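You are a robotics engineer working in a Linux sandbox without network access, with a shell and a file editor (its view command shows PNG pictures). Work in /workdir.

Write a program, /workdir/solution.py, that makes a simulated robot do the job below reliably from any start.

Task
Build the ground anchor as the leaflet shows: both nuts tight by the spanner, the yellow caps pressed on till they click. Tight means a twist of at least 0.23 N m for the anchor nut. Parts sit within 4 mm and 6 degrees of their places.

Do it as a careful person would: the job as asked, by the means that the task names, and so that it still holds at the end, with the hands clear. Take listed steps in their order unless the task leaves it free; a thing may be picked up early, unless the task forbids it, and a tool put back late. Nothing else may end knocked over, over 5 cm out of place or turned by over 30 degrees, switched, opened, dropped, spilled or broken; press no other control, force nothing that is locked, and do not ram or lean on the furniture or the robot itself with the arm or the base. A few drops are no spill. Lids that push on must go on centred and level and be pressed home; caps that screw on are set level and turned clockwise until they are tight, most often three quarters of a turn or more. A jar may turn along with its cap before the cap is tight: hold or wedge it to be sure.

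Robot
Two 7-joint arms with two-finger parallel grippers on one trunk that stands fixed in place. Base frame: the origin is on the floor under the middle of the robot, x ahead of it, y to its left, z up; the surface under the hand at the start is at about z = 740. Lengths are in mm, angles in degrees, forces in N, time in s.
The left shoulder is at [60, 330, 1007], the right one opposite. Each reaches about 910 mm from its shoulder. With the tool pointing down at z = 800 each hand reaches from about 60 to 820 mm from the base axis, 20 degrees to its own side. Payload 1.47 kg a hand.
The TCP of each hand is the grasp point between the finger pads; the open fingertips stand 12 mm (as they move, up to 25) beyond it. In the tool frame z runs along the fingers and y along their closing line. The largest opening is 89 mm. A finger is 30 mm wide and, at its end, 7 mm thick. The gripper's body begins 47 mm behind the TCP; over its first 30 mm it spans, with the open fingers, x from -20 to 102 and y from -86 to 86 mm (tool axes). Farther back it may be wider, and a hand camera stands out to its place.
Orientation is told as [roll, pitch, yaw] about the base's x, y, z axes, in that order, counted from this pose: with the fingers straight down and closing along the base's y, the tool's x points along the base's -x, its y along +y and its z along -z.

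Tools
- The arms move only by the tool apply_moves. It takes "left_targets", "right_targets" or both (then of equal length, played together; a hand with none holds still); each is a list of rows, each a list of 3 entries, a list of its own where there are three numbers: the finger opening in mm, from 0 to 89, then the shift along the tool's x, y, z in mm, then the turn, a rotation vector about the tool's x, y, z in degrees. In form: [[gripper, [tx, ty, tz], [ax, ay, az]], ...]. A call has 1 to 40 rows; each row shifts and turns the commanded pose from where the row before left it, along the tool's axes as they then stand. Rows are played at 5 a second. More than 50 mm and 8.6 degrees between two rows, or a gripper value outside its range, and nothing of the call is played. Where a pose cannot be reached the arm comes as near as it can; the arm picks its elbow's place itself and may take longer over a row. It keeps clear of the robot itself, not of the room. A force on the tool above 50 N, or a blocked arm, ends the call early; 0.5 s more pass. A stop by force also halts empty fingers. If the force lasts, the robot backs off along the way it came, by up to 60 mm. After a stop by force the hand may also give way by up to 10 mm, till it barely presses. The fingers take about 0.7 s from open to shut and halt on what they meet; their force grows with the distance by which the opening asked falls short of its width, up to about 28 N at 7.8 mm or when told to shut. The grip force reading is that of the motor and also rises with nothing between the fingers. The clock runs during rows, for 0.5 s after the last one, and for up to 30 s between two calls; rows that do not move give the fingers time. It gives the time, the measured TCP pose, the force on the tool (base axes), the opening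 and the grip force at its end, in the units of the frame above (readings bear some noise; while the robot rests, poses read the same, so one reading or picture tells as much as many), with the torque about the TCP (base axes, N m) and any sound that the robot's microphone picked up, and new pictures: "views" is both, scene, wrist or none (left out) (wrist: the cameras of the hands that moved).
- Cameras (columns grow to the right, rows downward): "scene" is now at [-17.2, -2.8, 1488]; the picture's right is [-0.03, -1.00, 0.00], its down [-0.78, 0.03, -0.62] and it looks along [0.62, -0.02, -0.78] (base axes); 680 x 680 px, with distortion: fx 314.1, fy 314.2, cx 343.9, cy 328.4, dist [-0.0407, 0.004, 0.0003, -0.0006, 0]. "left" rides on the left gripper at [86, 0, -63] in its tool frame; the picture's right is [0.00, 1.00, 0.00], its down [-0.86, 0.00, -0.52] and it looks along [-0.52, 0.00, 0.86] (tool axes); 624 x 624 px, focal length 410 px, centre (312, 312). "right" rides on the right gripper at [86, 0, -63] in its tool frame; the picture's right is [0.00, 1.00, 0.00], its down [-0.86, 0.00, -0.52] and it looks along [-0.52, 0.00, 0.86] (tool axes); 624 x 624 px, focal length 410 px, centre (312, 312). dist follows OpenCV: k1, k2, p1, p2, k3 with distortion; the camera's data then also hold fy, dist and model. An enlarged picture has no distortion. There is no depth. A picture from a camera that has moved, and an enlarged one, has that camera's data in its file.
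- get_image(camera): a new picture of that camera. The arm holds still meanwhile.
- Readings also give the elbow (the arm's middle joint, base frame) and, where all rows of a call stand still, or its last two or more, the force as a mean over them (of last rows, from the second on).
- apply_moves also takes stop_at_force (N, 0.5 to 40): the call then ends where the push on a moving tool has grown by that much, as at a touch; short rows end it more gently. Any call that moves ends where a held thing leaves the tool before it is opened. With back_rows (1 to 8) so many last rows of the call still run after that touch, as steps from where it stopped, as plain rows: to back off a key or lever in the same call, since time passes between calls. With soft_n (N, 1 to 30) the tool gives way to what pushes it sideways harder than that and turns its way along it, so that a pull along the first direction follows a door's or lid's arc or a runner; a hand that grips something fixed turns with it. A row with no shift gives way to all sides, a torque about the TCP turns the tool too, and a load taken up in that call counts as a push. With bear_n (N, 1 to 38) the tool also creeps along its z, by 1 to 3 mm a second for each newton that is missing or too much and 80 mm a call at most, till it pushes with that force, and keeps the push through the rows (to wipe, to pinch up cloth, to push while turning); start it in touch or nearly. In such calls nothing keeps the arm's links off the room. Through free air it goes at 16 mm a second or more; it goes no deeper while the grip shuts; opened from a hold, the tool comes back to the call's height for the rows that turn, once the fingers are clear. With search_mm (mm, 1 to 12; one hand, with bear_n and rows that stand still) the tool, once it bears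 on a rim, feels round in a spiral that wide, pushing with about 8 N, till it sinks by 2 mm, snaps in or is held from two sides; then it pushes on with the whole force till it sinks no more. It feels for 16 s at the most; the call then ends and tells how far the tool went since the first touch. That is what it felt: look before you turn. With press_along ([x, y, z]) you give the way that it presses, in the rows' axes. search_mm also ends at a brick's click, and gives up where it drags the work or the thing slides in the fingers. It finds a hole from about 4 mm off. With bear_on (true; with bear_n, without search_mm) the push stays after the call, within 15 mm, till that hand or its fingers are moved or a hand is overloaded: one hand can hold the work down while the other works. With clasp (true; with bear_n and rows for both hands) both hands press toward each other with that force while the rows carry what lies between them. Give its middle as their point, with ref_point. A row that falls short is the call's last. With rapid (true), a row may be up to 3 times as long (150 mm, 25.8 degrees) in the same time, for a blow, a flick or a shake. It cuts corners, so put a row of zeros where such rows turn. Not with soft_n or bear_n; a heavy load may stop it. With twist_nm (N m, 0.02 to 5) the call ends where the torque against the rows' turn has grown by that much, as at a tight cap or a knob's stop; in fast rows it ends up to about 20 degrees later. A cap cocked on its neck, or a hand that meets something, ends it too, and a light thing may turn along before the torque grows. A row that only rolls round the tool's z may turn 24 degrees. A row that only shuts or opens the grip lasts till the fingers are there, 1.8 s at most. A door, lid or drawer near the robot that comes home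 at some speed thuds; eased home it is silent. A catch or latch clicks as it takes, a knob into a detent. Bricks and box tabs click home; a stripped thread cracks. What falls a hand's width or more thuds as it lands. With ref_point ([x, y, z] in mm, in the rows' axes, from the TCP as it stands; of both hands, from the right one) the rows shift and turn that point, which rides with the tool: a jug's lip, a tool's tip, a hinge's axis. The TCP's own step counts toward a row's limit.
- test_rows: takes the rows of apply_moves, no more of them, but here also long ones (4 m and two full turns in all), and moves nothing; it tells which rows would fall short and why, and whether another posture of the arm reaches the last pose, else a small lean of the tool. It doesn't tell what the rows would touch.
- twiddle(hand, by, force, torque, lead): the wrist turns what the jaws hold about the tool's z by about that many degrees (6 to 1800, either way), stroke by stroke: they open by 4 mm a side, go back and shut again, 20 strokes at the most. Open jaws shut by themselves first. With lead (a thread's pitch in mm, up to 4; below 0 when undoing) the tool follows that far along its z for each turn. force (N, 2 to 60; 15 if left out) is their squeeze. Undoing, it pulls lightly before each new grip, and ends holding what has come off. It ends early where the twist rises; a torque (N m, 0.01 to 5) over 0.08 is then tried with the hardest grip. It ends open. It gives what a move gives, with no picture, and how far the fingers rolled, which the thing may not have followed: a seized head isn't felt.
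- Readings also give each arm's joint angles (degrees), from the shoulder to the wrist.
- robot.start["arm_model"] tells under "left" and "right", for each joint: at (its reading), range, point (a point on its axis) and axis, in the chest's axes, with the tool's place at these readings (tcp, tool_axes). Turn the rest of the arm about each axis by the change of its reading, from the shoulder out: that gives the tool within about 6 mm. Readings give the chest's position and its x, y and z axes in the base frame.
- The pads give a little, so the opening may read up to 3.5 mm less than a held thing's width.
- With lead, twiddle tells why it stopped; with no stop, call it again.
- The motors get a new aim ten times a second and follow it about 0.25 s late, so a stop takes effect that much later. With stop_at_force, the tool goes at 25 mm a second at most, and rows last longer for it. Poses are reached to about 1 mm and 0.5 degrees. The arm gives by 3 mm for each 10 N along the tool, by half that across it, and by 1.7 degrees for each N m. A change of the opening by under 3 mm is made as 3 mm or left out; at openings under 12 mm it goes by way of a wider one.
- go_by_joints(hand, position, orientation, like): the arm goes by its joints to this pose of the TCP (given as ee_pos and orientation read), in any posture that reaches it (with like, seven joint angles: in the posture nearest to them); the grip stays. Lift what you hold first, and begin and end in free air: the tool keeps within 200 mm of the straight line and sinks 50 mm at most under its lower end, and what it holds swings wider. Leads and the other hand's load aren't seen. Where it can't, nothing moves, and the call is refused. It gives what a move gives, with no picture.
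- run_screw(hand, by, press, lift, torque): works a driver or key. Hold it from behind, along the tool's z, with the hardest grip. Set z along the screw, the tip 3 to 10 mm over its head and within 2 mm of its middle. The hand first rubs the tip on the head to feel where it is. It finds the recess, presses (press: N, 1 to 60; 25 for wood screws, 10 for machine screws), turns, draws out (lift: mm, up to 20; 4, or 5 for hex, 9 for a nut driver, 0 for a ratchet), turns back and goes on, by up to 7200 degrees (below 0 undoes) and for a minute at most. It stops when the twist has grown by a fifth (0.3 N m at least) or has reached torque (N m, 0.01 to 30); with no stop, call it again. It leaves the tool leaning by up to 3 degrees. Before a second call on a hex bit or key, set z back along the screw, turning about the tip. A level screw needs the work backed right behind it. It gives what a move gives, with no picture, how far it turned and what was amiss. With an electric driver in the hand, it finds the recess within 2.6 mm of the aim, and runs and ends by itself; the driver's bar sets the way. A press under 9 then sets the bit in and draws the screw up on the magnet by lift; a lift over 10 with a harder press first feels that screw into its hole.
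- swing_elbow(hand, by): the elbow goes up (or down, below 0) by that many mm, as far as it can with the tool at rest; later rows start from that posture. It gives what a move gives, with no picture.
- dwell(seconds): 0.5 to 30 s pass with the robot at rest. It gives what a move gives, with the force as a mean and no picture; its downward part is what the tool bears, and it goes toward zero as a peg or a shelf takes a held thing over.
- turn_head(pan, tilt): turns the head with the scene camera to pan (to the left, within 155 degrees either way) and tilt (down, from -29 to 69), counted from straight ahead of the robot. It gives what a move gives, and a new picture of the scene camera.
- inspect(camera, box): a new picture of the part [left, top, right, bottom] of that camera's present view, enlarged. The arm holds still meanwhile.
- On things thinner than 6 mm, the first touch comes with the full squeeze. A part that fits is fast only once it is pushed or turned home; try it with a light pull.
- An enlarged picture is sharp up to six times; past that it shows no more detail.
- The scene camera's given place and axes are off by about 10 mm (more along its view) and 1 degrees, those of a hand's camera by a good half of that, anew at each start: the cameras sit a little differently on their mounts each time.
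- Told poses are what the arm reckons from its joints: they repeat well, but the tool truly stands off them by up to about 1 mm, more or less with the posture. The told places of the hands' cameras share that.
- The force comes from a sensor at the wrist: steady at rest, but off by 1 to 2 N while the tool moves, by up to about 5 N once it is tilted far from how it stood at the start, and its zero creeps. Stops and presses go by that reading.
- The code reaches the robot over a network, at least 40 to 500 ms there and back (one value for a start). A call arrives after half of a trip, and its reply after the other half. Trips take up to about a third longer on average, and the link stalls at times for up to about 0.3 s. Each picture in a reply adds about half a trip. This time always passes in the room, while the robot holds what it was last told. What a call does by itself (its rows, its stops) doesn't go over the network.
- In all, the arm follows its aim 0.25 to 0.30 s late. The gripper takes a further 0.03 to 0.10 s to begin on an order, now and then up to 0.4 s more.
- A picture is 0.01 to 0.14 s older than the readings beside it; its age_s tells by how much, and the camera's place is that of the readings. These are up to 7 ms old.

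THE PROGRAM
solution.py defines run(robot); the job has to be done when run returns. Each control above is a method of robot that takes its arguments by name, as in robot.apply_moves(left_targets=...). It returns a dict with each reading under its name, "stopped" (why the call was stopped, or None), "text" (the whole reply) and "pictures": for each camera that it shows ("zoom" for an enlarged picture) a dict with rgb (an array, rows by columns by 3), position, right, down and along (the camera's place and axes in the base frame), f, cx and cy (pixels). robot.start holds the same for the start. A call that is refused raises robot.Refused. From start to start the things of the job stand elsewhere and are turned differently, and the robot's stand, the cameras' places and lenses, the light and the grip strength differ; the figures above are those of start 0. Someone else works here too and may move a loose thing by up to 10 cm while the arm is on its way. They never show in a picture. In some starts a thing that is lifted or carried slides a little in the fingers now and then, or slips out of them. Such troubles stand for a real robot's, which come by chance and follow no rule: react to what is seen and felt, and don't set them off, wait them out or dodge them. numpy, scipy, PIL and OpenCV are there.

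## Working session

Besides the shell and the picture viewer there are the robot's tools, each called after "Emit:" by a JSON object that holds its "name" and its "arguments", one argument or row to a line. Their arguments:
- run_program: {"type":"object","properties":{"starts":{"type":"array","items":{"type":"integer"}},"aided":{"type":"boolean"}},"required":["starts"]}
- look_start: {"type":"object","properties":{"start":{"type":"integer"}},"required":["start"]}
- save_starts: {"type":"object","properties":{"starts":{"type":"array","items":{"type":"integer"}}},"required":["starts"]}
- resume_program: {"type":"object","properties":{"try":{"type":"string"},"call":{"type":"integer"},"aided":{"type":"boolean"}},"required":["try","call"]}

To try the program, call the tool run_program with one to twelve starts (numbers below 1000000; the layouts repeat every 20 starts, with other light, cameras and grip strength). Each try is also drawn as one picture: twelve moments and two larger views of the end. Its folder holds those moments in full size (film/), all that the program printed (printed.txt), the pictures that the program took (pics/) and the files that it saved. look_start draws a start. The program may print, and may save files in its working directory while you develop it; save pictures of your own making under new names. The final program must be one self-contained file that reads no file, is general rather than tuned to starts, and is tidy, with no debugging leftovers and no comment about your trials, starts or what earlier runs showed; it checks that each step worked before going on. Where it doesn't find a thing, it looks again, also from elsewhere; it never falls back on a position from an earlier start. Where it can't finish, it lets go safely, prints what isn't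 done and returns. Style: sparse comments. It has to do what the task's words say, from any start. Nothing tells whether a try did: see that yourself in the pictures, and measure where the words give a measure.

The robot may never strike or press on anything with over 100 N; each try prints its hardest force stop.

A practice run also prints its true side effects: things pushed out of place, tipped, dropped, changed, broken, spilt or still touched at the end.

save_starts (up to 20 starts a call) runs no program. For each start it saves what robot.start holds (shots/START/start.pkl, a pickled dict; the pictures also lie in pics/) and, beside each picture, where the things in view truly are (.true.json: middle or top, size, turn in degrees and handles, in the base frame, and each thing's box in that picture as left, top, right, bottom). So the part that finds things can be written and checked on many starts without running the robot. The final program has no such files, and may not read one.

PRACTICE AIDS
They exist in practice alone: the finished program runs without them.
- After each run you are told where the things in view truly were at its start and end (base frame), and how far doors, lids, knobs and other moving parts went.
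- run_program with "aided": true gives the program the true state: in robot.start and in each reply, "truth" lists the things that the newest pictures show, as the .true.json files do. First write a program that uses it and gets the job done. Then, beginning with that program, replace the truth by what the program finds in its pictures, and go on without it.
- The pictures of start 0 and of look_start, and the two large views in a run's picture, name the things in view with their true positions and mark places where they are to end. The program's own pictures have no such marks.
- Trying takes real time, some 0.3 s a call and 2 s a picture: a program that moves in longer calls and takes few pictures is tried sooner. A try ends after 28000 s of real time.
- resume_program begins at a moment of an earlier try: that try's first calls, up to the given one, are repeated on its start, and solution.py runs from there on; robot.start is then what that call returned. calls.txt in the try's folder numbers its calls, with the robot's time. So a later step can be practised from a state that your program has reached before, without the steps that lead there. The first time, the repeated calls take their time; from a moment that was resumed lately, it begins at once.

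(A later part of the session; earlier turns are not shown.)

Emit:
{"name": "run_program", "arguments": {
  "starts": [20,21,22,24,25,26,28,29,32,35,36,39]
}}

```text
start 20: the program ran to its end; ended at 1325 s after 510 calls; force stops 0; side effects: none; picture: runs/026_start20/film.png
truly, at the start (base frame, mm): anchor ring middle [471.0, 238.0, 763.0], turned 157.0 degrees; ring clamp middle [335.0, 220.0, 758.0], turned -158.0 degrees; thick washer middle [480.0, -95.0, 760.0], turned -90.0 degrees; thick washer middle [480.0, -165.0, 760.0], turned -90.0 degrees; anchor nut middle [410.0, -95.0, 761.0], turned -90.0 degrees; nut cap middle [327.0, -89.0, 759.0], turned -117.0 degrees; anchor nut middle [410.0, -165.0, 761.0], turned -90.0 degrees; nut cap middle [348.0, -148.0, 759.0], turned -13.0 degrees; anchor slab middle [412.0, 70.0, 789.0], turned -90.0 degrees; fitting spanner middle [280.0, 39.0, 764.0], turned -90.0 degrees; ground anchor board middle [390.0, 70.0, 752.0], turned -90.0 degrees; anchor leaflet middle [677.0, 176.0, 873.0], turned -85.0 degrees
truly, at the end (base frame, mm): anchor ring middle [395.0, 71.0, 799.0], turned -91.0 degrees; ring clamp middle [436.0, 71.0, 805.0], turned -90.0 degrees; thick washer middle [446.0, 93.0, 813.0], turned -161.0 degrees; thick washer middle [445.0, 49.0, 813.0], turned 179.0 degrees; anchor nut middle [445.0, 49.0, 819.0], turned -168.0 degrees; nut cap middle [446.0, 93.0, 824.0], turned -74.0 degrees; anchor nut middle [446.0, 93.0, 819.0], turned -48.0 degrees; nut cap middle [445.0, 49.0, 824.0], turned 46.0 degrees
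! plan [0, 6]
! dropped ring [ 30. 104.  88.]
the ring laid in its groove: a move was cut short
! HUNT v17 [40, 141, -27] 125 0.86 [40, 150, -32] t173
! HUNT v21 [40, 150, -32] 28 0.90 [40, 150, -32] t7
! MAKESHIFT ring [15.43 170.50 -29.64 | 6.6 0.1 y139.0] w 13.5 tool [71.03 132.32 -12.57 | 7.6 6.9 y-121.3] pitch -3 call 58
! HUNT v26 [-64, 244, -23] 28 0.89 [-66, 245, -36] t0
! dropped spanner [-69.   9.  89.]
the left nut tightened: a move was cut short
! HUNT v84 [-71, 8, -27] 125 0.82 [-92, -14, -11] t24 ; 0.54 [45, 61, 8] t110 ; 0.53 [35, 29, 60] t67
! HUNT v88 [-92, -14, -11] 28 0.84 [-92, -14, -11] t24
! MAKESHIFT spanner [-42.87 -60.66 13.83 | 0.6 -23.7 y-39.9] w 13.5 tool [-96.18 -16.66 11.96 | -1.3 -25.8 y139.7] pitch 3 call 262
! HUNT v93 [-58, 202, -13] 28 0.82 [-57, 202, -39] t1
the left nut tightened: a move was cut short
! HUNT v99 [-47, 91, -27] 125 0.78 [-34, 122, -40] t0 ; 0.62 [-59, -26, 10] t88 ; 0.60 [47, 90, 2] t110
! HUNT v103 [-34, 122, -39] 28 0.78 [-34, 122, -40] t2 ; 0.55 [-5, 103, 45] t82
the right nut tightened: the spanner is not seen in the fingers
! HUNT v119 [-59, -54, -27] 125 0.71 [-38, -52, 8] t19 ; 0.55 [30, -70, 21] t99 ; 0.54 [33, 51, 88] t74
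! HUNT v123 [-38, -52, 8] 28 0.77 [-39, -52, 10] t17
! MAKESHIFT spanner [24.66 -26.81 34.22 | 9.2 -14.6 y22.9] w 13.5 tool [-30.46 -48.46 36.93 | 5.7 -6.5 y-156.9] pitch -9 call 382
! HUNT v128 [-60, 202, -13] 28 0.82 [-60, 202, -39] t1
END left 0 t 1325.0 real 1855 cpu 140

start 21: the program ran to its end; ended at 1151 s after 435 calls; force stops 0; side effects: none; picture: runs/026_start21/film.png
truly, at the start (base frame, mm): anchor ring middle [507.0, 201.0, 761.0], turned 170.0 degrees; ring clamp middle [376.0, 186.0, 758.0], turned 55.0 degrees; thick washer middle [530.0, -145.0, 760.0], turned -90.0 degrees; thick washer middle [530.0, -215.0, 760.0], turned -90.0 degrees; anchor nut middle [460.0, -145.0, 761.0], turned -90.0 degrees; nut cap middle [415.0, -142.0, 759.0], turned 130.0 degrees; anchor nut middle [460.0, -215.0, 761.0], turned -90.0 degrees; nut cap middle [389.0, -194.0, 759.0], turned -78.0 degrees; anchor slab middle [462.0, 20.0, 789.0], turned -90.0 degrees; ground anchor board middle [440.0, 20.0, 752.0], turned -90.0 degrees; fitting spanner middle [330.0, -11.0, 764.0], turned -90.0 degrees; anchor leaflet middle [746.0, 18.0, 873.0], turned -83.0 degrees
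truly, at the end (base frame, mm): anchor ring middle [445.0, 22.0, 799.0], turned -90.0 degrees; ring clamp middle [486.0, 21.0, 805.0], turned -90.0 degrees; thick washer middle [496.0, 43.0, 813.0], turned -167.0 degrees; thick washer middle [496.0, -1.0, 813.0], turned -166.0 degrees; anchor nut middle [496.0, -1.0, 819.0], turned -104.0 degrees; nut cap middle [496.0, 43.0, 824.0], turned 179.0 degrees; anchor nut middle [496.0, 43.0, 819.0], turned -166.0 degrees; nut cap middle [496.0, -1.0, 824.0], turned -15.0 degrees
! plan [9, 6]
! dropped spanner [-38.  31.  89.]
the left nut tightened: a move was cut short
! HUNT v63 [-40, 29, -27] 125 0.79 [-88, 22, -9] t24 ; 0.61 [72, -20, 5] t113 ; 0.56 [28, -62, 17] t96
! HUNT v67 [-88, 22, -9] 28 0.84 [-88, 22, -9] t25
! MAKESHIFT spanner [-37.87 67.95 17.28 | -0.9 -24.5 y39.8] w 13.5 tool [-98.85 22.40 11.75 | -3.3 -21.8 y-140.7] pitch -4 call 201
! HUNT v72 [-60, 202, -13] 28 0.84 [-61, 202, -38] t1
the left nut tightened: a move was cut short
! HUNT v78 [-59, 184, -27] 125 0.83 [-61, 202, -38] t1 ; 0.57 [-31, 78, 86] t102 ; 0.56 [27, 94, 9] t92
! HUNT v82 [-61, 202, -38] 28 0.84 [-60, 201, -38] t1
! HUNT v87 [-60, 201, -27] 125 0.84 [-60, 201, -38] t1 ; 0.62 [-187, 66, 15] t90 ; 0.56 [45, 98, 52] t130
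! HUNT v91 [-60, 201, -38] 28 0.83 [-61, 201, -39] t0
! dropped cap [-13. -94.  87.]
the left cap pressed on: a move was cut short
! HUNT v112 [-13, -94, -27] 125 0.85 [-29, -126, -35] t1 ; 0.83 [-46, -162, -35] t2 ; 0.53 [-29, -125, -24] t49
! HUNT v116 [-29, -126, -34] 28 0.88 [-46, -162, -35] t0 ; 0.88 [-29, -126, -35] t1 ; 0.54 [-29, -126, -19] t71
END left 0 t 1150.7 real 1687 cpu 116

start 22: the program ran to its end; ended at 1123 s after 411 calls; force stops 0; side effects: none; picture: runs/026_start22/film.png
truly, at the start (base frame, mm): anchor ring middle [457.0, 196.0, 763.0], turned -162.0 degrees; ring clamp middle [355.0, 230.0, 758.0], turned -90.0 degrees; thick washer middle [480.0, -145.0, 760.0], turned -90.0 degrees; thick washer middle [480.0, -215.0, 760.0], turned -90.0 degrees; anchor nut middle [410.0, -145.0, 761.0], turned -90.0 degrees; nut cap middle [340.0, -145.0, 759.0], turned -90.0 degrees; anchor nut middle [410.0, -215.0, 761.0], turned -90.0 degrees; nut cap middle [340.0, -215.0, 759.0], turned -90.0 degrees; anchor slab middle [413.0, 20.0, 789.0], turned -90.0 degrees; ground anchor board middle [390.0, 20.0, 752.0], turned -90.0 degrees; fitting spanner middle [280.0, -11.0, 764.0], turned -90.0 degrees; anchor leaflet middle [712.0, 26.0, 873.0], turned -98.0 degrees
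truly, at the end (base frame, mm): anchor ring middle [394.0, 20.0, 799.0], turned -90.0 degrees; ring clamp middle [436.0, 20.0, 805.0], turned -90.0 degrees; thick washer middle [445.0, 44.0, 813.0], turned -165.0 degrees; thick washer middle [445.0, -1.0, 813.0], turned -163.0 degrees; anchor nut middle [446.0, -1.0, 819.0], turned -106.0 degrees; nut cap middle [446.0, 43.0, 824.0], turned -30.0 degrees; anchor nut middle [446.0, 43.0, 819.0], turned -164.0 degrees; nut cap middle [446.0, -1.0, 824.0], turned -30.0 degrees
! plan [1, 8]
! dropped clamp [12. 83. 88.]
the clamp put on: a move was cut short
! HUNT v22 [12, 83, -27] 125 0.83 [-6, 137, -35] t1 ; 0.54 [-6, 117, 0] t58 ; 0.51 [-9, 151, -4] t55
! HUNT v26 [-6, 137, -35] 28 0.90 [-6, 137, -35] t0 ; 0.53 [-6, 128, -2] t51
! HUNT v34 [-6, 137, -27] 125 0.83 [-6, 137, -35] t1 ; 0.54 [-8, 122, 2] t63
! HUNT v38 [-6, 137, -35] 28 0.90 [-6, 137, -35] t0 ; 0.54 [-9, 122, 2] t60
! dropped spanner [-104.  -26.   89.]
the spanner put back: a move was cut short
! HUNT v97 [-107, -25, -27] 125 0.82 [-100, -21, -14] t22 ; 0.62 [-221, -141, -11] t54 ; 0.61 [-223, 106, -15] t51
! HUNT v101 [-100, -21, -14] 28 0.85 [-100, -21, -14] t23
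! MAKESHIFT spanner [-58.67 -77.39 7.86 | -0.7 -22.5 y-50.3] w 13.5 tool [-110.36 -15.37 4.84 | -0.1 -22.0 y129.8] pitch -1 call 310
! HUNT v106 [-62, 202, -13] 28 0.84 [-62, 201, -38] t1
END left 0 t 1123.0 real 1646 cpu 97

start 24: the program ran to its end; ended at 1328 s after 498 calls; force stops 0; side effects: none; picture: runs/026_start24/film.png
truly, at the start (base frame, mm): anchor ring middle [464.0, 280.0, 765.0], turned -90.0 degrees; ring clamp middle [366.0, 264.0, 758.0], turned 131.0 degrees; thick washer middle [480.0, -95.0, 760.0], turned -90.0 degrees; thick washer middle [480.0, -165.0, 760.0], turned -90.0 degrees; anchor nut middle [410.0, -95.0, 761.0], turned -90.0 degrees; nut cap middle [355.0, -65.0, 759.0], turned -151.0 degrees; anchor nut middle [410.0, -165.0, 761.0], turned -90.0 degrees; nut cap middle [366.0, -166.0, 759.0], turned 46.0 degrees; anchor slab middle [412.0, 70.0, 789.0], turned -90.0 degrees; ground anchor board middle [390.0, 70.0, 752.0], turned -90.0 degrees; fitting spanner middle [280.0, 39.0, 764.0], turned -90.0 degrees; anchor leaflet middle [696.0, 137.0, 873.0], turned -100.0 degrees
truly, at the end (base frame, mm): anchor ring middle [394.0, 71.0, 799.0], turned -91.0 degrees; ring clamp middle [436.0, 71.0, 805.0], turned -90.0 degrees; thick washer middle [446.0, 92.0, 813.0], turned -167.0 degrees; thick washer middle [445.0, 49.0, 813.0], turned -78.0 degrees; anchor nut middle [445.0, 49.0, 819.0], turned -164.0 degrees; nut cap middle [445.0, 93.0, 824.0], turned -106.0 degrees; anchor nut middle [445.0, 93.0, 819.0], turned -41.0 degrees; nut cap middle [445.0, 49.0, 824.0], turned 105.0 degrees
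! plan [1, 3]
! dropped clamp [ 25. -60.  80.]
the clamp put on: a move was cut short
! HUNT v22 [25, -59, -27] 125 0.79 [23, -59, 19] t33
! HUNT v26 [23, -59, 19] 28 0.88 [23, -59, 19] t33 ; 0.55 [14, -88, 29] t88
! MAKESHIFT clamp [31.05 -62.66 26.59 | 30.8 -11.0 y0.4] w 47.0 tool [19.13 -67.66 37.29 | 14.8 -11.1 y-91.1] pitch -16 call 77
! HUNT v31 [-68, 204, -27] 28 0.89 [-67, 204, -35] t0 ; 0.55 [-63, 189, -1] t55
! HUNT v39 [-67, 204, -27] 125 0.81 [-67, 204, -35] t2 ; 0.51 [-63, 211, -5] t64
! HUNT v43 [-67, 204, -35] 28 0.89 [-67, 204, -35] t1 ; 0.53 [-63, 189, -2] t53
! dropped washer [ 30. -65.  89.]
the right washer put on: a move was cut short
! HUNT v74 [30, -64, -27] 125 0.85 [40, -118, -41] t3 ; 0.63 [34, 21, 21] t179 ; 0.59 [18, -36, 32] t84
! HUNT v78 [40, -118, -40] 28 0.84 [40, -118, -41] t2 ; 0.64 [18, -92, 4] t83 ; 0.60 [40, -92, 4] t83
! HUNT v83 [40, -118, -27] 125 0.86 [40, -118, -41] t178 ; 0.65 [29, -63, 15] t91 ; 0.63 [41, -63, 10] t90
! HUNT v87 [40, -118, -40] 28 0.85 [40, -118, -41] t2 ; 0.63 [12, -92, 6] t97 ; 0.60 [26, -92, 4] t82
! HUNT v92 [40, -118, -27] 125 0.87 [40, -117, -40] t178 ; 0.64 [28, -63, 15] t91 ; 0.64 [17, -63, 15] t90
! HUNT v96 [40, -117, -40] 28 0.86 [40, -118, -41] t1 ; 0.65 [15, -92, 4] t97 ; 0.60 [31, -92, 4] t83
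! HUNT v101 [40, -118, -27] 125 0.87 [40, -117, -40] t2 ; 0.65 [21, -63, 11] t91 ; 0.64 [-18, -63, 9] t91
! HUNT v105 [40, -117, -40] 28 0.86 [40, -118, -41] t2 ; 0.63 [8, -92, 5] t82 ; 0.61 [19, -92, 5] t82
! MAKESHIFT washer [39.79 -117.70 -38.70 | 0.0 0.0 y-176.1] w 26.0 tool [44.76 -126.21 -16.48 | -0.1 0.0 y120.2] pitch 0 call 273
! HUNT v110 [-102, -192, -37] 28 0.84 [-102, -192, -41] t1
END left 0 t 1328.1 real 1769 cpu 129

start 25: the program did not end by itself; ended at 951 s after 346 calls; force stops 0; side effects: none; picture: runs/026_start25/film.png
truly, at the start (base frame, mm): anchor ring middle [514.0, 230.0, 765.0], turned -90.0 degrees; ring clamp middle [405.0, 230.0, 758.0], turned -90.0 degrees; thick washer middle [530.0, -145.0, 760.0], turned -90.0 degrees; thick washer middle [530.0, -215.0, 760.0], turned -90.0 degrees; anchor nut middle [460.0, -145.0, 761.0], turned -90.0 degrees; nut cap middle [373.0, -171.0, 759.0], turned 171.0 degrees; anchor nut middle [460.0, -215.0, 761.0], turned -90.0 degrees; nut cap middle [390.0, -215.0, 759.0], turned -90.0 degrees; anchor slab middle [462.0, 20.0, 789.0], turned -90.0 degrees; ground anchor board middle [440.0, 20.0, 752.0], turned -90.0 degrees; fitting spanner middle [330.0, -11.0, 764.0], turned -90.0 degrees; anchor leaflet middle [738.0, 141.0, 873.0], turned -95.0 degrees
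truly, at the end (base frame, mm): anchor ring middle [444.0, 19.0, 799.0], turned -90.0 degrees; ring clamp middle [486.0, 20.0, 805.0], turned -90.0 degrees; thick washer middle [496.0, 42.0, 813.0], turned -174.0 degrees; thick washer middle [495.0, -2.0, 813.0], turned -167.0 degrees; anchor nut middle [495.0, 42.0, 819.0], turned -105.0 degrees; nut cap middle [373.0, -171.0, 759.0], turned 171.0 degrees; anchor nut middle [495.0, -2.0, 819.0], turned -162.0 degrees; nut cap middle [390.0, -215.0, 759.0], turned -90.0 degrees; fitting spanner middle [345.0, 1.0, 772.0], turned -64.0 degrees; anchor slab middle [463.0, 20.0, 789.0], turned -90.0 degrees; ground anchor board middle [440.0, 20.0, 752.0], turned -90.0 degrees
! plan [1, 8]
! dropped clamp [24. 59. 81.]
the clamp put on: a move was cut short
! HUNT v22 [24, 58, -27] 125 0.77 [11, 87, 2] t10 ; 0.53 [18, 120, -2] t123 ; 0.52 [27, 90, 30] t92
! HUNT v26 [11, 87, 2] 28 0.86 [11, 87, 3] t11 ; 0.53 [-4, 84, 31] t85
! MAKESHIFT clamp [20.33 88.02 9.62 | -10.6 0.5 y-2.7] w 47.0 tool [10.70 86.17 21.96 | -2.7 0.0 y87.3] pitch -8 call 75
! HUNT v31 [-68, 206, -27] 28 0.89 [-67, 206, -35] t0 ; 0.55 [-64, 191, -1] t55
! HUNT v39 [-67, 206, -27] 125 0.83 [-68, 207, -35] t2 ; 0.55 [-194, 94, -2] t58 ; 0.51 [-67, 194, 0] t61
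! HUNT v43 [-68, 207, -35] 28 0.88 [-67, 206, -35] t1 ; 0.53 [-64, 195, -2] t55
! dropped spanner [-104.  -27.   88.]
the spanner put back: a move was cut short
! HUNT v102 [-107, -26, -27] 125 0.63 [-228, 72, 14] t135 ; 0.61 [-116, -19, -18] t87 ; 0.58 [-234, -134, -30] t126
! HUNT v106 [-228, 72, 14] 28 0.62 [-259, 72, -14] t69
! HUNT v110 [-116, -19, -18] 28 0.61 [-116, -19, -17] t89

start 26: the program did not end by itself; ended at 1030 s after 322 calls; force stops 0; side effects: none; picture: runs/026_start26/film.png
truly, at the start (base frame, mm): anchor ring middle [488.0, 260.0, 761.0], turned 94.0 degrees; ring clamp middle [357.0, 203.0, 758.0], turned 144.0 degrees; thick washer middle [480.0, -145.0, 760.0], turned -90.0 degrees; thick washer middle [480.0, -215.0, 760.0], turned -90.0 degrees; anchor nut middle [410.0, -145.0, 761.0], turned -90.0 degrees; nut cap middle [340.0, -145.0, 759.0], turned -90.0 degrees; anchor nut middle [410.0, -215.0, 761.0], turned -90.0 degrees; nut cap middle [328.0, -193.0, 759.0], turned 12.0 degrees; anchor slab middle [412.0, 20.0, 789.0], turned -90.0 degrees; ground anchor board middle [390.0, 20.0, 752.0], turned -90.0 degrees; fitting spanner middle [280.0, -11.0, 764.0], turned -90.0 degrees; anchor leaflet middle [673.0, 89.0, 873.0], turned -91.0 degrees
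truly, at the end (base frame, mm): anchor ring middle [393.0, 21.0, 799.0], turned -90.0 degrees; ring clamp middle [436.0, 20.0, 805.0], turned -90.0 degrees; thick washer middle [445.0, 42.0, 813.0], turned -163.0 degrees; thick washer middle [445.0, -2.0, 813.0], turned -160.0 degrees; anchor nut middle [445.0, 42.0, 819.0], turned -82.0 degrees; nut cap middle [340.0, -145.0, 759.0], turned -90.0 degrees; anchor nut middle [445.0, -2.0, 819.0], turned -143.0 degrees; nut cap middle [328.0, -193.0, 759.0], turned 12.0 degrees; anchor slab middle [413.0, 20.0, 789.0], turned -90.0 degrees; ground anchor board middle [390.0, 20.0, 752.0], turned -90.0 degrees; anchor leaflet middle [673.0, 89.0, 873.0], turned -91.0 degrees; fitting spanner middle [309.0, 275.0, 754.0], turned 98.0 degrees
! plan [0, 6]
! dropped ring [-28.  -4.  88.]
the ring laid in its groove: a move was cut short
! HUNT v17 [-14, 30, -27] 125 0.86 [-18, 56, 8] t170
! HUNT v21 [-18, 56, 8] 28 0.90 [-19, 56, 8] t10
! MAKESHIFT ring [6.70 75.38 4.01 | -10.4 -0.0 y37.5] w 13.5 tool [-45.30 38.01 31.56 | -1.8 -3.1 y128.1] pitch -5 call 57
! HUNT v26 [-8, 254, -23] 28 0.90 [-10, 254, -32] t174
! MAKESHIFT ring [21.65 254.36 -29.08 | -3.8 -5.2 y0.7] w 13.5 tool [-45.23 247.26 -12.07 | -4.5 -10.0 y99.9] pitch 2 call 77
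! HUNT v31 [-112, 126, -23] 28 0.89 [-115, 126, -36] t180
! dropped spanner [-50.  23.  89.]
the left nut tightened: a move was cut short
! HUNT v86 [-52, 21, -27] 125 0.81 [-82, 39, -3] t156 ; 0.56 [44, -66, 6] t85 ; 0.55 [-42, -63, 11] t95
! HUNT v90 [-82, 39, -3] 28 0.82 [-82, 39, -3] t156
! MAKESHIFT spanner [-17.58 16.44 22.99 | -13.1 -20.2 y159.6] w 13.5 tool [-48.35 27.19 33.37 | 10.6 38.1 y157.1] pitch 70 call 273
! HUNT v95 [-58, 202, -13] 28 0.83 [-53, 237, -39] t179
! MAKESHIFT spanner [-68.61 307.91 -42.56 | 0.1 -0.9 y-78.3] w 13.5 tool [-53.34 246.20 -11.96 | -30.3 -5.1 y-78.0] pitch 70 call 293
! HUNT v100 [-90, 168, -13] 28 0.47 [-93, 202, -25] t118 ; 0.38 [-96, 221, 33] t66

start 28: the program ran to its end; ended at 1559 s after 559 calls; force stops 0; side effects: none; picture: runs/026_start28/film.png
truly, at the start (base frame, mm): anchor ring middle [484.0, 231.0, 765.0], turned 51.0 degrees; ring clamp middle [346.0, 175.0, 758.0], turned -146.0 degrees; thick washer middle [480.0, -145.0, 760.0], turned -90.0 degrees; thick washer middle [480.0, -215.0, 760.0], turned -90.0 degrees; anchor nut middle [410.0, -145.0, 761.0], turned -90.0 degrees; nut cap middle [341.0, -124.0, 759.0], turned 113.0 degrees; anchor nut middle [410.0, -215.0, 761.0], turned -90.0 degrees; nut cap middle [340.0, -215.0, 759.0], turned -90.0 degrees; anchor slab middle [412.0, 20.0, 789.0], turned -90.0 degrees; ground anchor board middle [390.0, 20.0, 752.0], turned -90.0 degrees; fitting spanner middle [280.0, -11.0, 764.0], turned -90.0 degrees; anchor leaflet middle [696.0, -36.0, 873.0], turned -90.0 degrees
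truly, at the end (base frame, mm): anchor ring middle [394.0, 21.0, 799.0], turned -90.0 degrees; ring clamp middle [436.0, 20.0, 805.0], turned -90.0 degrees; thick washer middle [446.0, 42.0, 813.0], turned -166.0 degrees; thick washer middle [446.0, -1.0, 813.0], turned -166.0 degrees; anchor nut middle [446.0, -1.0, 819.0], turned -107.0 degrees; nut cap middle [446.0, 43.0, 824.0], turned 173.0 degrees; anchor nut middle [446.0, 43.0, 819.0], turned -164.0 degrees; nut cap middle [446.0, -1.0, 824.0], turned -15.0 degrees
! plan [1, 8]
! dropped clamp [-9. 94. 88.]
the clamp put on: a move was cut short
! HUNT v22 [-9, 95, -27] 125 0.83 [-28, 126, -16] t32
! HUNT v26 [-28, 126, -16] 28 0.89 [-29, 127, -16] t32
! MAKESHIFT clamp [-20.42 124.50 -8.15 | -30.9 8.1 y-41.9] w 47.0 tool [-24.67 137.50 -2.16 | -30.7 7.4 y-131.7] pitch 1 call 75
! HUNT v31 [-74, 228, -27] 28 0.89 [-74, 228, -35] t0 ; 0.54 [-70, 213, -1] t55
! HUNT v39 [-74, 228, -27] 125 0.80 [-74, 228, -35] t0 ; 0.55 [-71, 226, -1] t56
! HUNT v43 [-74, 228, -35] 28 0.87 [-74, 228, -35] t1 ; 0.56 [-70, 213, -2] t54
! dropped spanner [-85. -20.  89.]
the spanner put back: a move was cut short
! HUNT v102 [-89, -21, -27] 125 0.79 [-105, -48, -14] t161 ; 0.60 [-217, -88, -15] t128
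! HUNT v106 [-105, -48, -14] 28 0.84 [-105, -47, -14] t160
! MAKESHIFT spanner [-52.04 -94.09 1.52 | -0.1 -19.6 y139.3] w 13.5 tool [-96.77 -62.64 7.88 | 31.3 20.4 y145.5] pitch 70 call 333
! HUNT v111 [-60, 202, -13] 28 0.77 [-61, 249, -38] t6
! MAKESHIFT spanner [-61.87 321.43 -34.19 | 0.5 -5.9 y90.7] w 13.5 tool [-63.52 247.49 -15.72 | -0.1 -2.2 y90.7] pitch 1 call 353
! HUNT v116 [0, 182, -13] 28 0.85 [0, 183, -38] t1
! HUNT v121 [0, 183, -27] 125 0.81 [0, 183, -39] t2 ; 0.57 [21, 82, 75] t76 ; 0.55 [47, 94, 6] t93
! HUNT v125 [0, 183, -39] 28 0.83 [0, 183, -39] t1
! HUNT v130 [0, 183, -27] 125 0.84 [0, 183, -38] t1 ; 0.59 [20, 78, 85] t78 ; 0.56 [-32, 66, 10] t107
! HUNT v134 [0, 183, -38] 28 0.84 [0, 183, -38] t0
! HUNT v139 [0, 183, -27] 125 0.82 [0, 183, -38] t1 ; 0.57 [32, 65, 5] t103 ; 0.57 [6, 81, 95] t78
! HUNT v143 [0, 183, -38] 28 0.84 [0, 183, -38] t0
! MAKESHIFT spanner [-0.28 255.67 -34.74 | 0.0 0.0 y90.4] w 13.5 tool [-1.65 167.59 -16.45 | -0.1 -0.0 y90.4] pitch 0 call 438
! HUNT v148 [-84, 198, -13] 28 0.70 [-84, 199, -31] t6
! MAKESHIFT spanner [-82.76 271.44 -34.95 | -5.7 0.4 y89.7] w 13.5 tool [-84.96 205.07 -10.22 | -4.4 0.5 y89.7] pitch -1 call 459
! HUNT v153 [-84, 199, -31] 28 0.84 [-84, 199, -38] t1
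END left 0 t 1559.3 real 2110 cpu 205

start 29: the program ran to its end; ended at 4372 s after 1499 calls; force stops 0; side effects: none; picture: runs/026_start29/film.png
truly, at the start (base frame, mm): anchor ring middle [488.0, 208.0, 763.0], turned -114.0 degrees; ring clamp middle [320.0, 207.0, 758.0], turned -174.0 degrees; thick washer middle [480.0, -145.0, 760.0], turned -90.0 degrees; thick washer middle [480.0, -215.0, 760.0], turned -90.0 degrees; anchor nut middle [410.0, -145.0, 761.0], turned -90.0 degrees; nut cap middle [354.0, -132.0, 759.0], turned -143.0 degrees; anchor nut middle [410.0, -215.0, 761.0], turned -90.0 degrees; nut cap middle [356.0, -203.0, 759.0], turned -155.0 degrees; anchor slab middle [412.0, 20.0, 789.0], turned -90.0 degrees; ground anchor board middle [390.0, 20.0, 752.0], turned -90.0 degrees; fitting spanner middle [280.0, -11.0, 764.0], turned -90.0 degrees; anchor leaflet middle [715.0, -1.0, 873.0], turned -95.0 degrees
truly, at the end (base frame, mm): anchor ring middle [395.0, 20.0, 799.0], turned -90.0 degrees; ring clamp middle [437.0, 21.0, 805.0], turned -90.0 degrees; thick washer middle [446.0, 42.0, 813.0], turned -159.0 degrees; thick washer middle [446.0, -1.0, 813.0], turned -166.0 degrees; anchor nut middle [445.0, -1.0, 819.0], turned -106.0 degrees; nut cap middle [329.0, -133.0, 759.0], turned 49.0 degrees; nut cap middle [445.0, 43.0, 824.0], turned -93.0 degrees
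 -200, -33] t178
! HUNT v355 [-81, -200, -33] 28 0.86 [-81, -200, -33] t179
! MAKESHIFT cap [-81.13 -199.70 -40.15 | 0.8 -0.7 y147.7] w 26.0 tool [-67.43 -196.93 -12.28 | -7.4 35.2 y-167.3] pitch 70 call 1246
! HUNT v360 [-52, -258, -37] 28 0.85 [-54, -235, -33] t179
! MAKESHIFT cap [-53.98 -234.57 -40.36 | -0.1 -0.7 y-114.7] w 26.0 tool [-62.54 -245.88 -11.89 | 28.8 -21.5 y55.6] pitch 70 call 1266
the right cap pressed on: a move was cut short
! HUNT v369 [-54, -235, -27] 125 0.78 [-54, -234, -33] t177
! HUNT v373 [-54, -234, -33] 28 0.87 [-54, -235, -33] t178
! MAKESHIFT cap [-53.67 -234.60 -40.16 | -0.6 -1.5 y-45.1] w 26.0 tool [-60.69 -247.03 -11.85 | 32.7 -17.7 y64.4] pitch 70 call 1296
! HUNT v378 [-86, -166, -37] 28 0.84 [-83, -144, -32] t178
! MAKESHIFT cap [-82.50 -144.57 -39.97 | -1.7 -1.0 y128.6] w 26.0 tool [-73.00 -153.66 -11.65 | 25.7 26.4 y132.4] pitch 70 call 1316
! HUNT v383 [-82, -234, -37] 28 0.86 [-84, -212, -33] t178
! MAKESHIFT cap [-83.78 -212.65 -40.16 | -1.8 1.2 y0.1] w 26.0 tool [-89.71 -226.05 -11.89 | 34.6 -15.6 y68.5] pitch 70 call 1336
the right cap pressed on: a move was cut short
! HUNT v392 [-84, -212, -27] 125 0.80 [-84, -212, -33] t178
! HUNT v396 [-84, -212, -33] 28 0.86 [-84, -212, -33] t179
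! MAKESHIFT cap [-83.54 -211.99 -40.31 | -0.5 -0.7 y-173.3] w 26.0 tool [-89.97 -200.23 -12.39 | -33.3 -18.0 y-60.8] pitch 70 call 1365
! HUNT v401 [-62, -154, -37] 28 0.85 [-62, -132, -32] t178 ; 0.58 [-62, -133, -18] t6
! MAKESHIFT cap [-61.65 -131.83 -39.88 | 2.2 -0.6 y143.3] w 26.0 tool [-51.00 -140.17 -12.22 | 23.5 31.8 y143.2] pitch 70 call 1385
! HUNT v406 [-82, -228, -37] 28 0.86 [-81, -204, -33] t179
! MAKESHIFT cap [-80.99 -204.45 -40.20 | -0.4 0.5 y-5.1] w 26.0 tool [-92.11 -200.02 -12.18 | -12.1 -31.0 y-20.3] pitch 70 call 1405
! HUNT v411 [-56, -152, -37] 28 0.85 [-56, -132, -33] t178
! MAKESHIFT cap [-55.93 -132.50 -40.09 | -2.2 -0.1 y95.0] w 26.0 tool [-50.28 -144.78 -12.47 | 34.1 15.3 y113.8] pitch 70 call 1425
! HUNT v416 [-82, -226, -37] 28 0.87 [-81, -203, -33] t178
! MAKESHIFT cap [-81.60 -203.39 -40.16 | -1.6 0.8 y62.1] w 26.0 tool [-68.62 -201.99 -11.89 | -3.1 36.8 y-177.7] pitch 70 call 1446
! HUNT v421 [-50, -260, -37] 28 0.87 [-50, -237, -32] t178
! MAKESHIFT cap [-50.33 -237.59 -39.98 | -1.7 0.8 y31.0] w 26.0 tool [-41.59 -246.67 -11.77 | 24.7 22.7 y130.4] pitch 70 call 1466
the right cap pressed on: the cap is not seen in the fingers
not done: the right cap pressed on
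END left 1 t 4372.0 real 4380 cpu 595

start 32: the program ran to its end; ended at 2124 s after 705 calls; force stops 0; side effects: none; picture: runs/026_start32/film.png
truly, at the start (base frame, mm): anchor ring middle [562.0, 233.0, 765.0], turned -17.0 degrees; ring clamp middle [438.0, 173.0, 758.0], turned 73.0 degrees; thick washer middle [580.0, -145.0, 760.0], turned -90.0 degrees; thick washer middle [580.0, -215.0, 760.0], turned -90.0 degrees; anchor nut middle [510.0, -145.0, 761.0], turned -90.0 degrees; nut cap middle [440.0, -145.0, 759.0], turned -90.0 degrees; anchor nut middle [510.0, -215.0, 761.0], turned -90.0 degrees; nut cap middle [440.0, -215.0, 759.0], turned -90.0 degrees; fitting spanner middle [380.0, -11.0, 764.0], turned -90.0 degrees; anchor slab middle [513.0, 20.0, 789.0], turned -90.0 degrees; ground anchor board middle [490.0, 20.0, 752.0], turned -90.0 degrees
truly, at the end (base frame, mm): anchor ring middle [494.0, 22.0, 799.0], turned -91.0 degrees; ring clamp middle [536.0, 21.0, 805.0], turned -90.0 degrees; thick washer middle [545.0, 43.0, 813.0], turned -166.0 degrees; thick washer middle [545.0, -1.0, 813.0], turned -163.0 degrees; anchor nut middle [546.0, -1.0, 819.0], turned -107.0 degrees; nut cap middle [546.0, 43.0, 824.0], turned -42.0 degrees; anchor nut middle [546.0, 43.0, 819.0], turned -166.0 degrees; nut cap middle [546.0, -1.0, 824.0], turned -15.0 degrees
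.1] pitch 70 call 289
! HUNT v98 [-84, 228, -13] 28 0.51 [-92, 191, -40] t3
! HUNT v102 [44, 92, -1] 28 0.54 [18, 90, 1] t110 ; 0.53 [0, 68, 60] t70
! HUNT v106 [-39, 65, 13] 28 0.59 [-60, 39, 7] t92 ; 0.57 [-14, 90, 1] t68 ; 0.56 [-11, 66, 59] t68
! HUNT v110 [-72, 15, 24] 28 0.55 [-60, 42, 6] t86 ; 0.53 [-61, -27, 22] t86
! HUNT v115 [-100, 0, -27] 125 0.64 [-222, 131, 9] t137 ; 0.57 [21, -102, 17] t90 ; 0.57 [-229, 71, 2] t136
! HUNT v119 [-222, 131, 9] 28 0.57 [-224, 155, -36] t88 ; 0.52 [-249, 97, -19] t68
! HUNT v123 [21, -102, 17] 28 0.56 [38, -66, 6] t67 ; 0.53 [-20, -74, 25] t114
! HUNT v127 [-229, 71, 2] 28 0.54 [-226, 73, -38] t118 ; 0.51 [-263, 46, 6] t115
! HUNT v131 [-100, 0, -27] 125 0.64 [-226, 126, 4] t43 ; 0.59 [-229, 60, 2] t44 ; 0.59 [22, -59, 13] t87
! HUNT v135 [-226, 126, 4] 28 0.56 [-225, 133, -18] t88
! HUNT v139 [-229, 60, 2] 28 0.51 [-256, 84, -11] t65 ; 0.51 [-225, 36, -34] t96
! HUNT v143 [22, -59, 13] 28 0.56 [38, -65, 5] t70 ; 0.54 [-29, -68, 7] t80
! HUNT v147 [60, 0, -27] 125 0.64 [-22, 75, 18] t54 ; 0.62 [-32, -65, 12] t94 ; 0.60 [181, -66, -25] t111
! HUNT v151 [-22, 75, 18] 28 0.58 [-33, 62, 9] t77
! HUNT v155 [-32, -65, 12] 28 0.58 [-42, -67, 1] t100 ; 0.51 [-34, -43, 59] t120
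! HUNT v159 [181, -66, -25] 28 0.64 [178, -94, -38] t58 ; 0.60 [194, -29, -28] t64
! HUNT v163 [-100, 190, -27] 125 0.80 [-95, 161, -39] t179 ; 0.60 [-201, 66, 14] t108 ; 0.60 [-242, 261, -18] t42
! HUNT v167 [-95, 161, -39] 28 0.82 [-95, 160, -39] t179
! MAKESHIFT spanner [-86.57 232.18 -42.86 | -0.5 -1.4 y-97.2] w 13.5 tool [-95.10 151.05 -12.80 | 19.4 -2.8 y82.8] pitch 70 call 454
! HUNT v172 [-12, 198, -13] 28 0.47 [-26, 263, -25] t18
! HUNT v176 [-201, 66, 14] 28 0.53 [-223, 39, -32] t90 ; 0.49 [-230, 89, 14] t86
! HUNT v180 [-242, 261, -18] 28 0.53 [-247, 274, -8] t87
! HUNT v184 [-219, 87, -41] 28 0.53 [-224, 68, -31] t92
! HUNT v188 [60, 190, -27] 125 0.84 [-35, 286, -39] t1 ; 0.59 [167, 68, 14] t130 ; 0.55 [43, 68, 6] t67
! HUNT v192 [-35, 286, -39] 28 0.84 [-35, 286, -40] t0
! dropped cap [33.  4. 82.]
the left cap pressed on: a move was cut short
! HUNT v213 [34, 3, -27] 125 0.79 [-22, 21, 8] t1 ; 0.56 [-21, 20, 19] t49
! HUNT v217 [-22, 21, 8] 28 0.83 [-22, 20, 8] t2 ; 0.56 [-23, 22, 20] t118
! MAKESHIFT cap [-22.34 20.45 15.22 | -0.0 -0.0 y-144.2] w 26.0 tool [-20.43 15.74 33.17 | 11.8 5.1 y-1.0] pitch 5 call 619
! HUNT v222 [-82, -162, -37] 28 0.87 [-82, -162, -35] t0 ; 0.54 [-82, -162, -19] t72
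END left 0 t 2124.2 real 2599 cpu 341

start 35: the program ran to its end; ended at 1189 s after 442 calls; force stops 0; side effects: none; picture: runs/026_start35/film.png
truly, at the start (base frame, mm): anchor ring middle [569.0, 139.0, 765.0], turned 54.0 degrees; ring clamp middle [442.0, 68.0, 758.0], turned 99.0 degrees; thick washer middle [580.0, -245.0, 760.0], turned -90.0 degrees; thick washer middle [580.0, -315.0, 760.0], turned -90.0 degrees; anchor nut middle [510.0, -245.0, 761.0], turned -90.0 degrees; nut cap middle [422.0, -233.0, 759.0], turned 95.0 degrees; anchor nut middle [510.0, -315.0, 761.0], turned -90.0 degrees; nut cap middle [440.0, -315.0, 759.0], turned -90.0 degrees; anchor slab middle [513.0, -80.0, 789.0], turned -90.0 degrees; ground anchor board middle [490.0, -80.0, 752.0], turned -90.0 degrees; fitting spanner middle [381.0, -111.0, 764.0], turned -90.0 degrees; anchor leaflet middle [803.0, 3.0, 873.0], turned -90.0 degrees
truly, at the end (base frame, mm): anchor ring middle [493.0, -78.0, 799.0], turned -90.0 degrees; ring clamp middle [536.0, -79.0, 805.0], turned -90.0 degrees; thick washer middle [546.0, -57.0, 813.0], turned -167.0 degrees; thick washer middle [546.0, -101.0, 813.0], turned -155.0 degrees; anchor nut middle [546.0, -101.0, 819.0], turned -105.0 degrees; nut cap middle [546.0, -57.0, 824.0], turned 170.0 degrees; anchor nut middle [546.0, -57.0, 819.0], turned -166.0 degrees; nut cap middle [546.0, -101.0, 824.0], turned -15.0 degrees
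! plan [1, 3]
! dropped clamp [ 20. -51.  89.]
the clamp put on: a move was cut short
! HUNT v24 [20, -50, -27] 125 0.77 [-9, -61, 14] t22 ; 0.53 [139, -170, -5] t90
! HUNT v28 [-9, -61, 14] 28 0.85 [-9, -61, 14] t22
! MAKESHIFT clamp [0.27 -60.54 21.50 | 21.7 -0.4 y18.8] w 47.0 tool [-8.70 -67.10 30.84 | 13.9 -2.3 y108.5] pitch 8 call 79
! HUNT v33 [-66, 204, -27] 28 0.90 [-66, 204, -35] t0 ; 0.56 [-63, 188, 1] t58 ; 0.54 [-64, 221, -2] t64
! HUNT v41 [-66, 204, -27] 125 0.80 [-66, 204, -36] t1 ; 0.54 [-64, 223, -3] t66 ; 0.54 [-81, 197, -6] t95
! HUNT v45 [-66, 204, -35] 28 0.89 [-66, 204, -36] t0 ; 0.56 [-69, 186, -1] t57 ; 0.53 [-67, 222, -6] t63
! HUNT v50 [-66, 204, -27] 125 0.83 [-36, 265, -35] t0 ; 0.55 [-40, 279, 1] t55 ; 0.52 [-37, 247, -4] t63
! HUNT v54 [-36, 265, -35] 28 0.88 [-36, 264, -35] t0 ; 0.53 [-34, 250, -7] t60
! dropped washer [ 30. -65.  89.]
the right washer put on: a move was cut short
! HUNT v85 [30, -65, -27] 125 0.85 [46, -144, -41] t1 ; 0.65 [-71, 53, 3] t71 ; 0.62 [-74, 55, -6] t70
! HUNT v89 [46, -144, -40] 28 0.84 [46, -144, -41] t1
END left 0 t 1189.0 real 1679 cpu 103

start 36: the program ran to its end; ended at 1191 s after 459 calls; force stops 0; side effects: none; picture: runs/026_start36/film.png
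truly, at the start (base frame, mm): anchor ring middle [564.0, 180.0, 765.0], turned -90.0 degrees; ring clamp middle [455.0, 180.0, 758.0], turned -90.0 degrees; thick washer middle [580.0, -195.0, 760.0], turned -90.0 degrees; thick washer middle [580.0, -265.0, 760.0], turned -90.0 degrees; anchor nut middle [510.0, -195.0, 761.0], turned -90.0 degrees; nut cap middle [440.0, -195.0, 759.0], turned -90.0 degrees; anchor nut middle [510.0, -265.0, 761.0], turned -90.0 degrees; nut cap middle [456.0, -256.0, 759.0], turned -52.0 degrees; fitting spanner middle [380.0, -61.0, 764.0], turned -90.0 degrees; anchor slab middle [513.0, -30.0, 789.0], turned -90.0 degrees; ground anchor board middle [490.0, -30.0, 752.0], turned -90.0 degrees
truly, at the end (base frame, mm): anchor ring middle [495.0, -30.0, 799.0], turned -91.0 degrees; ring clamp middle [536.0, -29.0, 805.0], turned -90.0 degrees; thick washer middle [545.0, -7.0, 813.0], turned -165.0 degrees; thick washer middle [545.0, -51.0, 813.0], turned 16.0 degrees; anchor nut middle [546.0, -51.0, 819.0], turned -108.0 degrees; nut cap middle [546.0, -7.0, 824.0], turned -15.0 degrees; anchor nut middle [546.0, -7.0, 819.0], turned -165.0 degrees; nut cap middle [546.0, -51.0, 824.0], turned 23.0 degrees
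! plan [1, 3]
! dropped clamp [10. 84. 88.]
the clamp put on: a move was cut short
! HUNT v22 [11, 84, -27] 125 0.83 [-15, 134, -36] t1 ; 0.52 [-13, 149, -6] t57
! HUNT v26 [-15, 134, -35] 28 0.87 [-15, 134, -35] t0 ; 0.55 [-30, 133, -7] t96
! HUNT v34 [-15, 134, -27] 125 0.82 [-15, 134, -35] t0 ; 0.57 [-30, 139, -2] t86
! HUNT v38 [-15, 134, -35] 28 0.85 [-15, 134, -35] t1 ; 0.54 [-30, 131, -7] t96 ; 0.52 [-7, 154, -9] t63
! HUNT v43 [-15, 134, -27] 125 0.81 [-15, 134, -36] t2 ; 0.56 [-30, 137, -3] t85
! HUNT v47 [-15, 134, -35] 28 0.85 [-15, 134, -35] t0 ; 0.53 [-12, 119, -2] t56 ; 0.53 [-14, 151, -4] t117
! HUNT v52 [-15, 134, -27] 125 0.81 [-15, 134, -36] t1 ; 0.56 [-30, 143, -5] t94
! HUNT v56 [-15, 134, -35] 28 0.84 [-15, 134, -35] t1 ; 0.56 [-29, 134, -7] t84
! dropped washer [ 20. -21.  71.]
the right washer put on: a move was cut short
! HUNT v87 [19, -21, -27] 125 0.84 [72, -148, -36] t20
! HUNT v91 [72, -148, -36] 28 0.88 [72, -148, -36] t24
! MAKESHIFT washer [72.57 -147.70 -35.04 | -23.7 3.7 y-133.5] w 26.0 tool [73.13 -143.94 -13.89 | -10.9 1.6 y79.0] pitch -13 call 230
! HUNT v96 [-112, -252, -37] 28 0.84 [-114, -250, -41] t1
END left 0 t 1190.9 real 1716 cpu 115

start 39: the program ran to its end; ended at 1194 s after 440 calls; force stops 0; side effects: none; picture: runs/026_start39/film.png
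truly, at the start (base frame, mm): anchor ring middle [564.0, 230.0, 765.0], turned -90.0 degrees; ring clamp middle [460.0, 250.0, 758.0], turned 129.0 degrees; thick washer middle [580.0, -145.0, 760.0], turned -90.0 degrees; thick washer middle [580.0, -215.0, 760.0], turned -90.0 degrees; anchor nut middle [510.0, -145.0, 761.0], turned -90.0 degrees; nut cap middle [440.0, -145.0, 759.0], turned -90.0 degrees; anchor nut middle [510.0, -215.0, 761.0], turned -90.0 degrees; nut cap middle [472.0, -224.0, 759.0], turned -95.0 degrees; anchor slab middle [513.0, 20.0, 789.0], turned -90.0 degrees; ground anchor board middle [490.0, 20.0, 752.0], turned -90.0 degrees; fitting spanner middle [380.0, -11.0, 764.0], turned -90.0 degrees; anchor leaflet middle [773.0, -39.0, 873.0], turned -85.0 degrees
truly, at the end (base frame, mm): anchor ring middle [494.0, 20.0, 799.0], turned -90.0 degrees; ring clamp middle [536.0, 21.0, 805.0], turned -90.0 degrees; thick washer middle [546.0, 43.0, 813.0], turned -166.0 degrees; thick washer middle [546.0, -1.0, 813.0], turned -167.0 degrees; anchor nut middle [546.0, -1.0, 819.0], turned -107.0 degrees; nut cap middle [546.0, -1.0, 824.0], turned -13.0 degrees; anchor nut middle [546.0, 43.0, 819.0], turned -104.0 degrees; nut cap middle [546.0, 43.0, 824.0], turned -35.0 degrees
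! plan [1, 8]
! dropped clamp [ 17. -29.  89.]
the clamp put on: a move was cut short
! HUNT v22 [17, -29, -27] 125 0.83 [8, 4, 25] t31
! HUNT v26 [8, 4, 25] 28 0.89 [8, 4, 25] t31
! MAKESHIFT clamp [12.36 -1.31 34.76 | 10.2 -28.9 y-24.6] w 47.0 tool [0.26 6.71 45.55 | -5.5 -21.5 y62.1] pitch 17 call 74
! HUNT v31 [-68, 204, -27] 28 0.90 [-68, 204, -35] t0 ; 0.56 [-64, 190, -1] t55
! HUNT v39 [-68, 204, -27] 125 0.85 [-69, 204, -35] t0 ; 0.54 [-68, 188, 1] t62
! HUNT v43 [-69, 204, -35] 28 0.89 [-68, 204, -35] t0 ; 0.53 [-64, 191, -2] t54
! dropped spanner [-111.  -28.   87.]
the spanner put back: a move was cut short
! HUNT v102 [-113, -26, -27] 125 0.82 [-105, -21, -17] t23 ; 0.62 [-224, 79, 14] t135 ; 0.56 [8, 88, -1] t56
! HUNT v106 [-105, -21, -17] 28 0.84 [-105, -20, -17] t22
! MAKESHIFT spanner [-74.70 -83.42 2.98 | -3.4 -21.9 y-61.1] w 13.5 tool [-111.64 -18.65 4.61 | -2.9 -21.0 y119.0] pitch -1 call 328
! HUNT v111 [-60, 202, -13] 28 0.82 [-60, 202, -38] t2
END left 0 t 1194.4 real 1790 cpu 112
```

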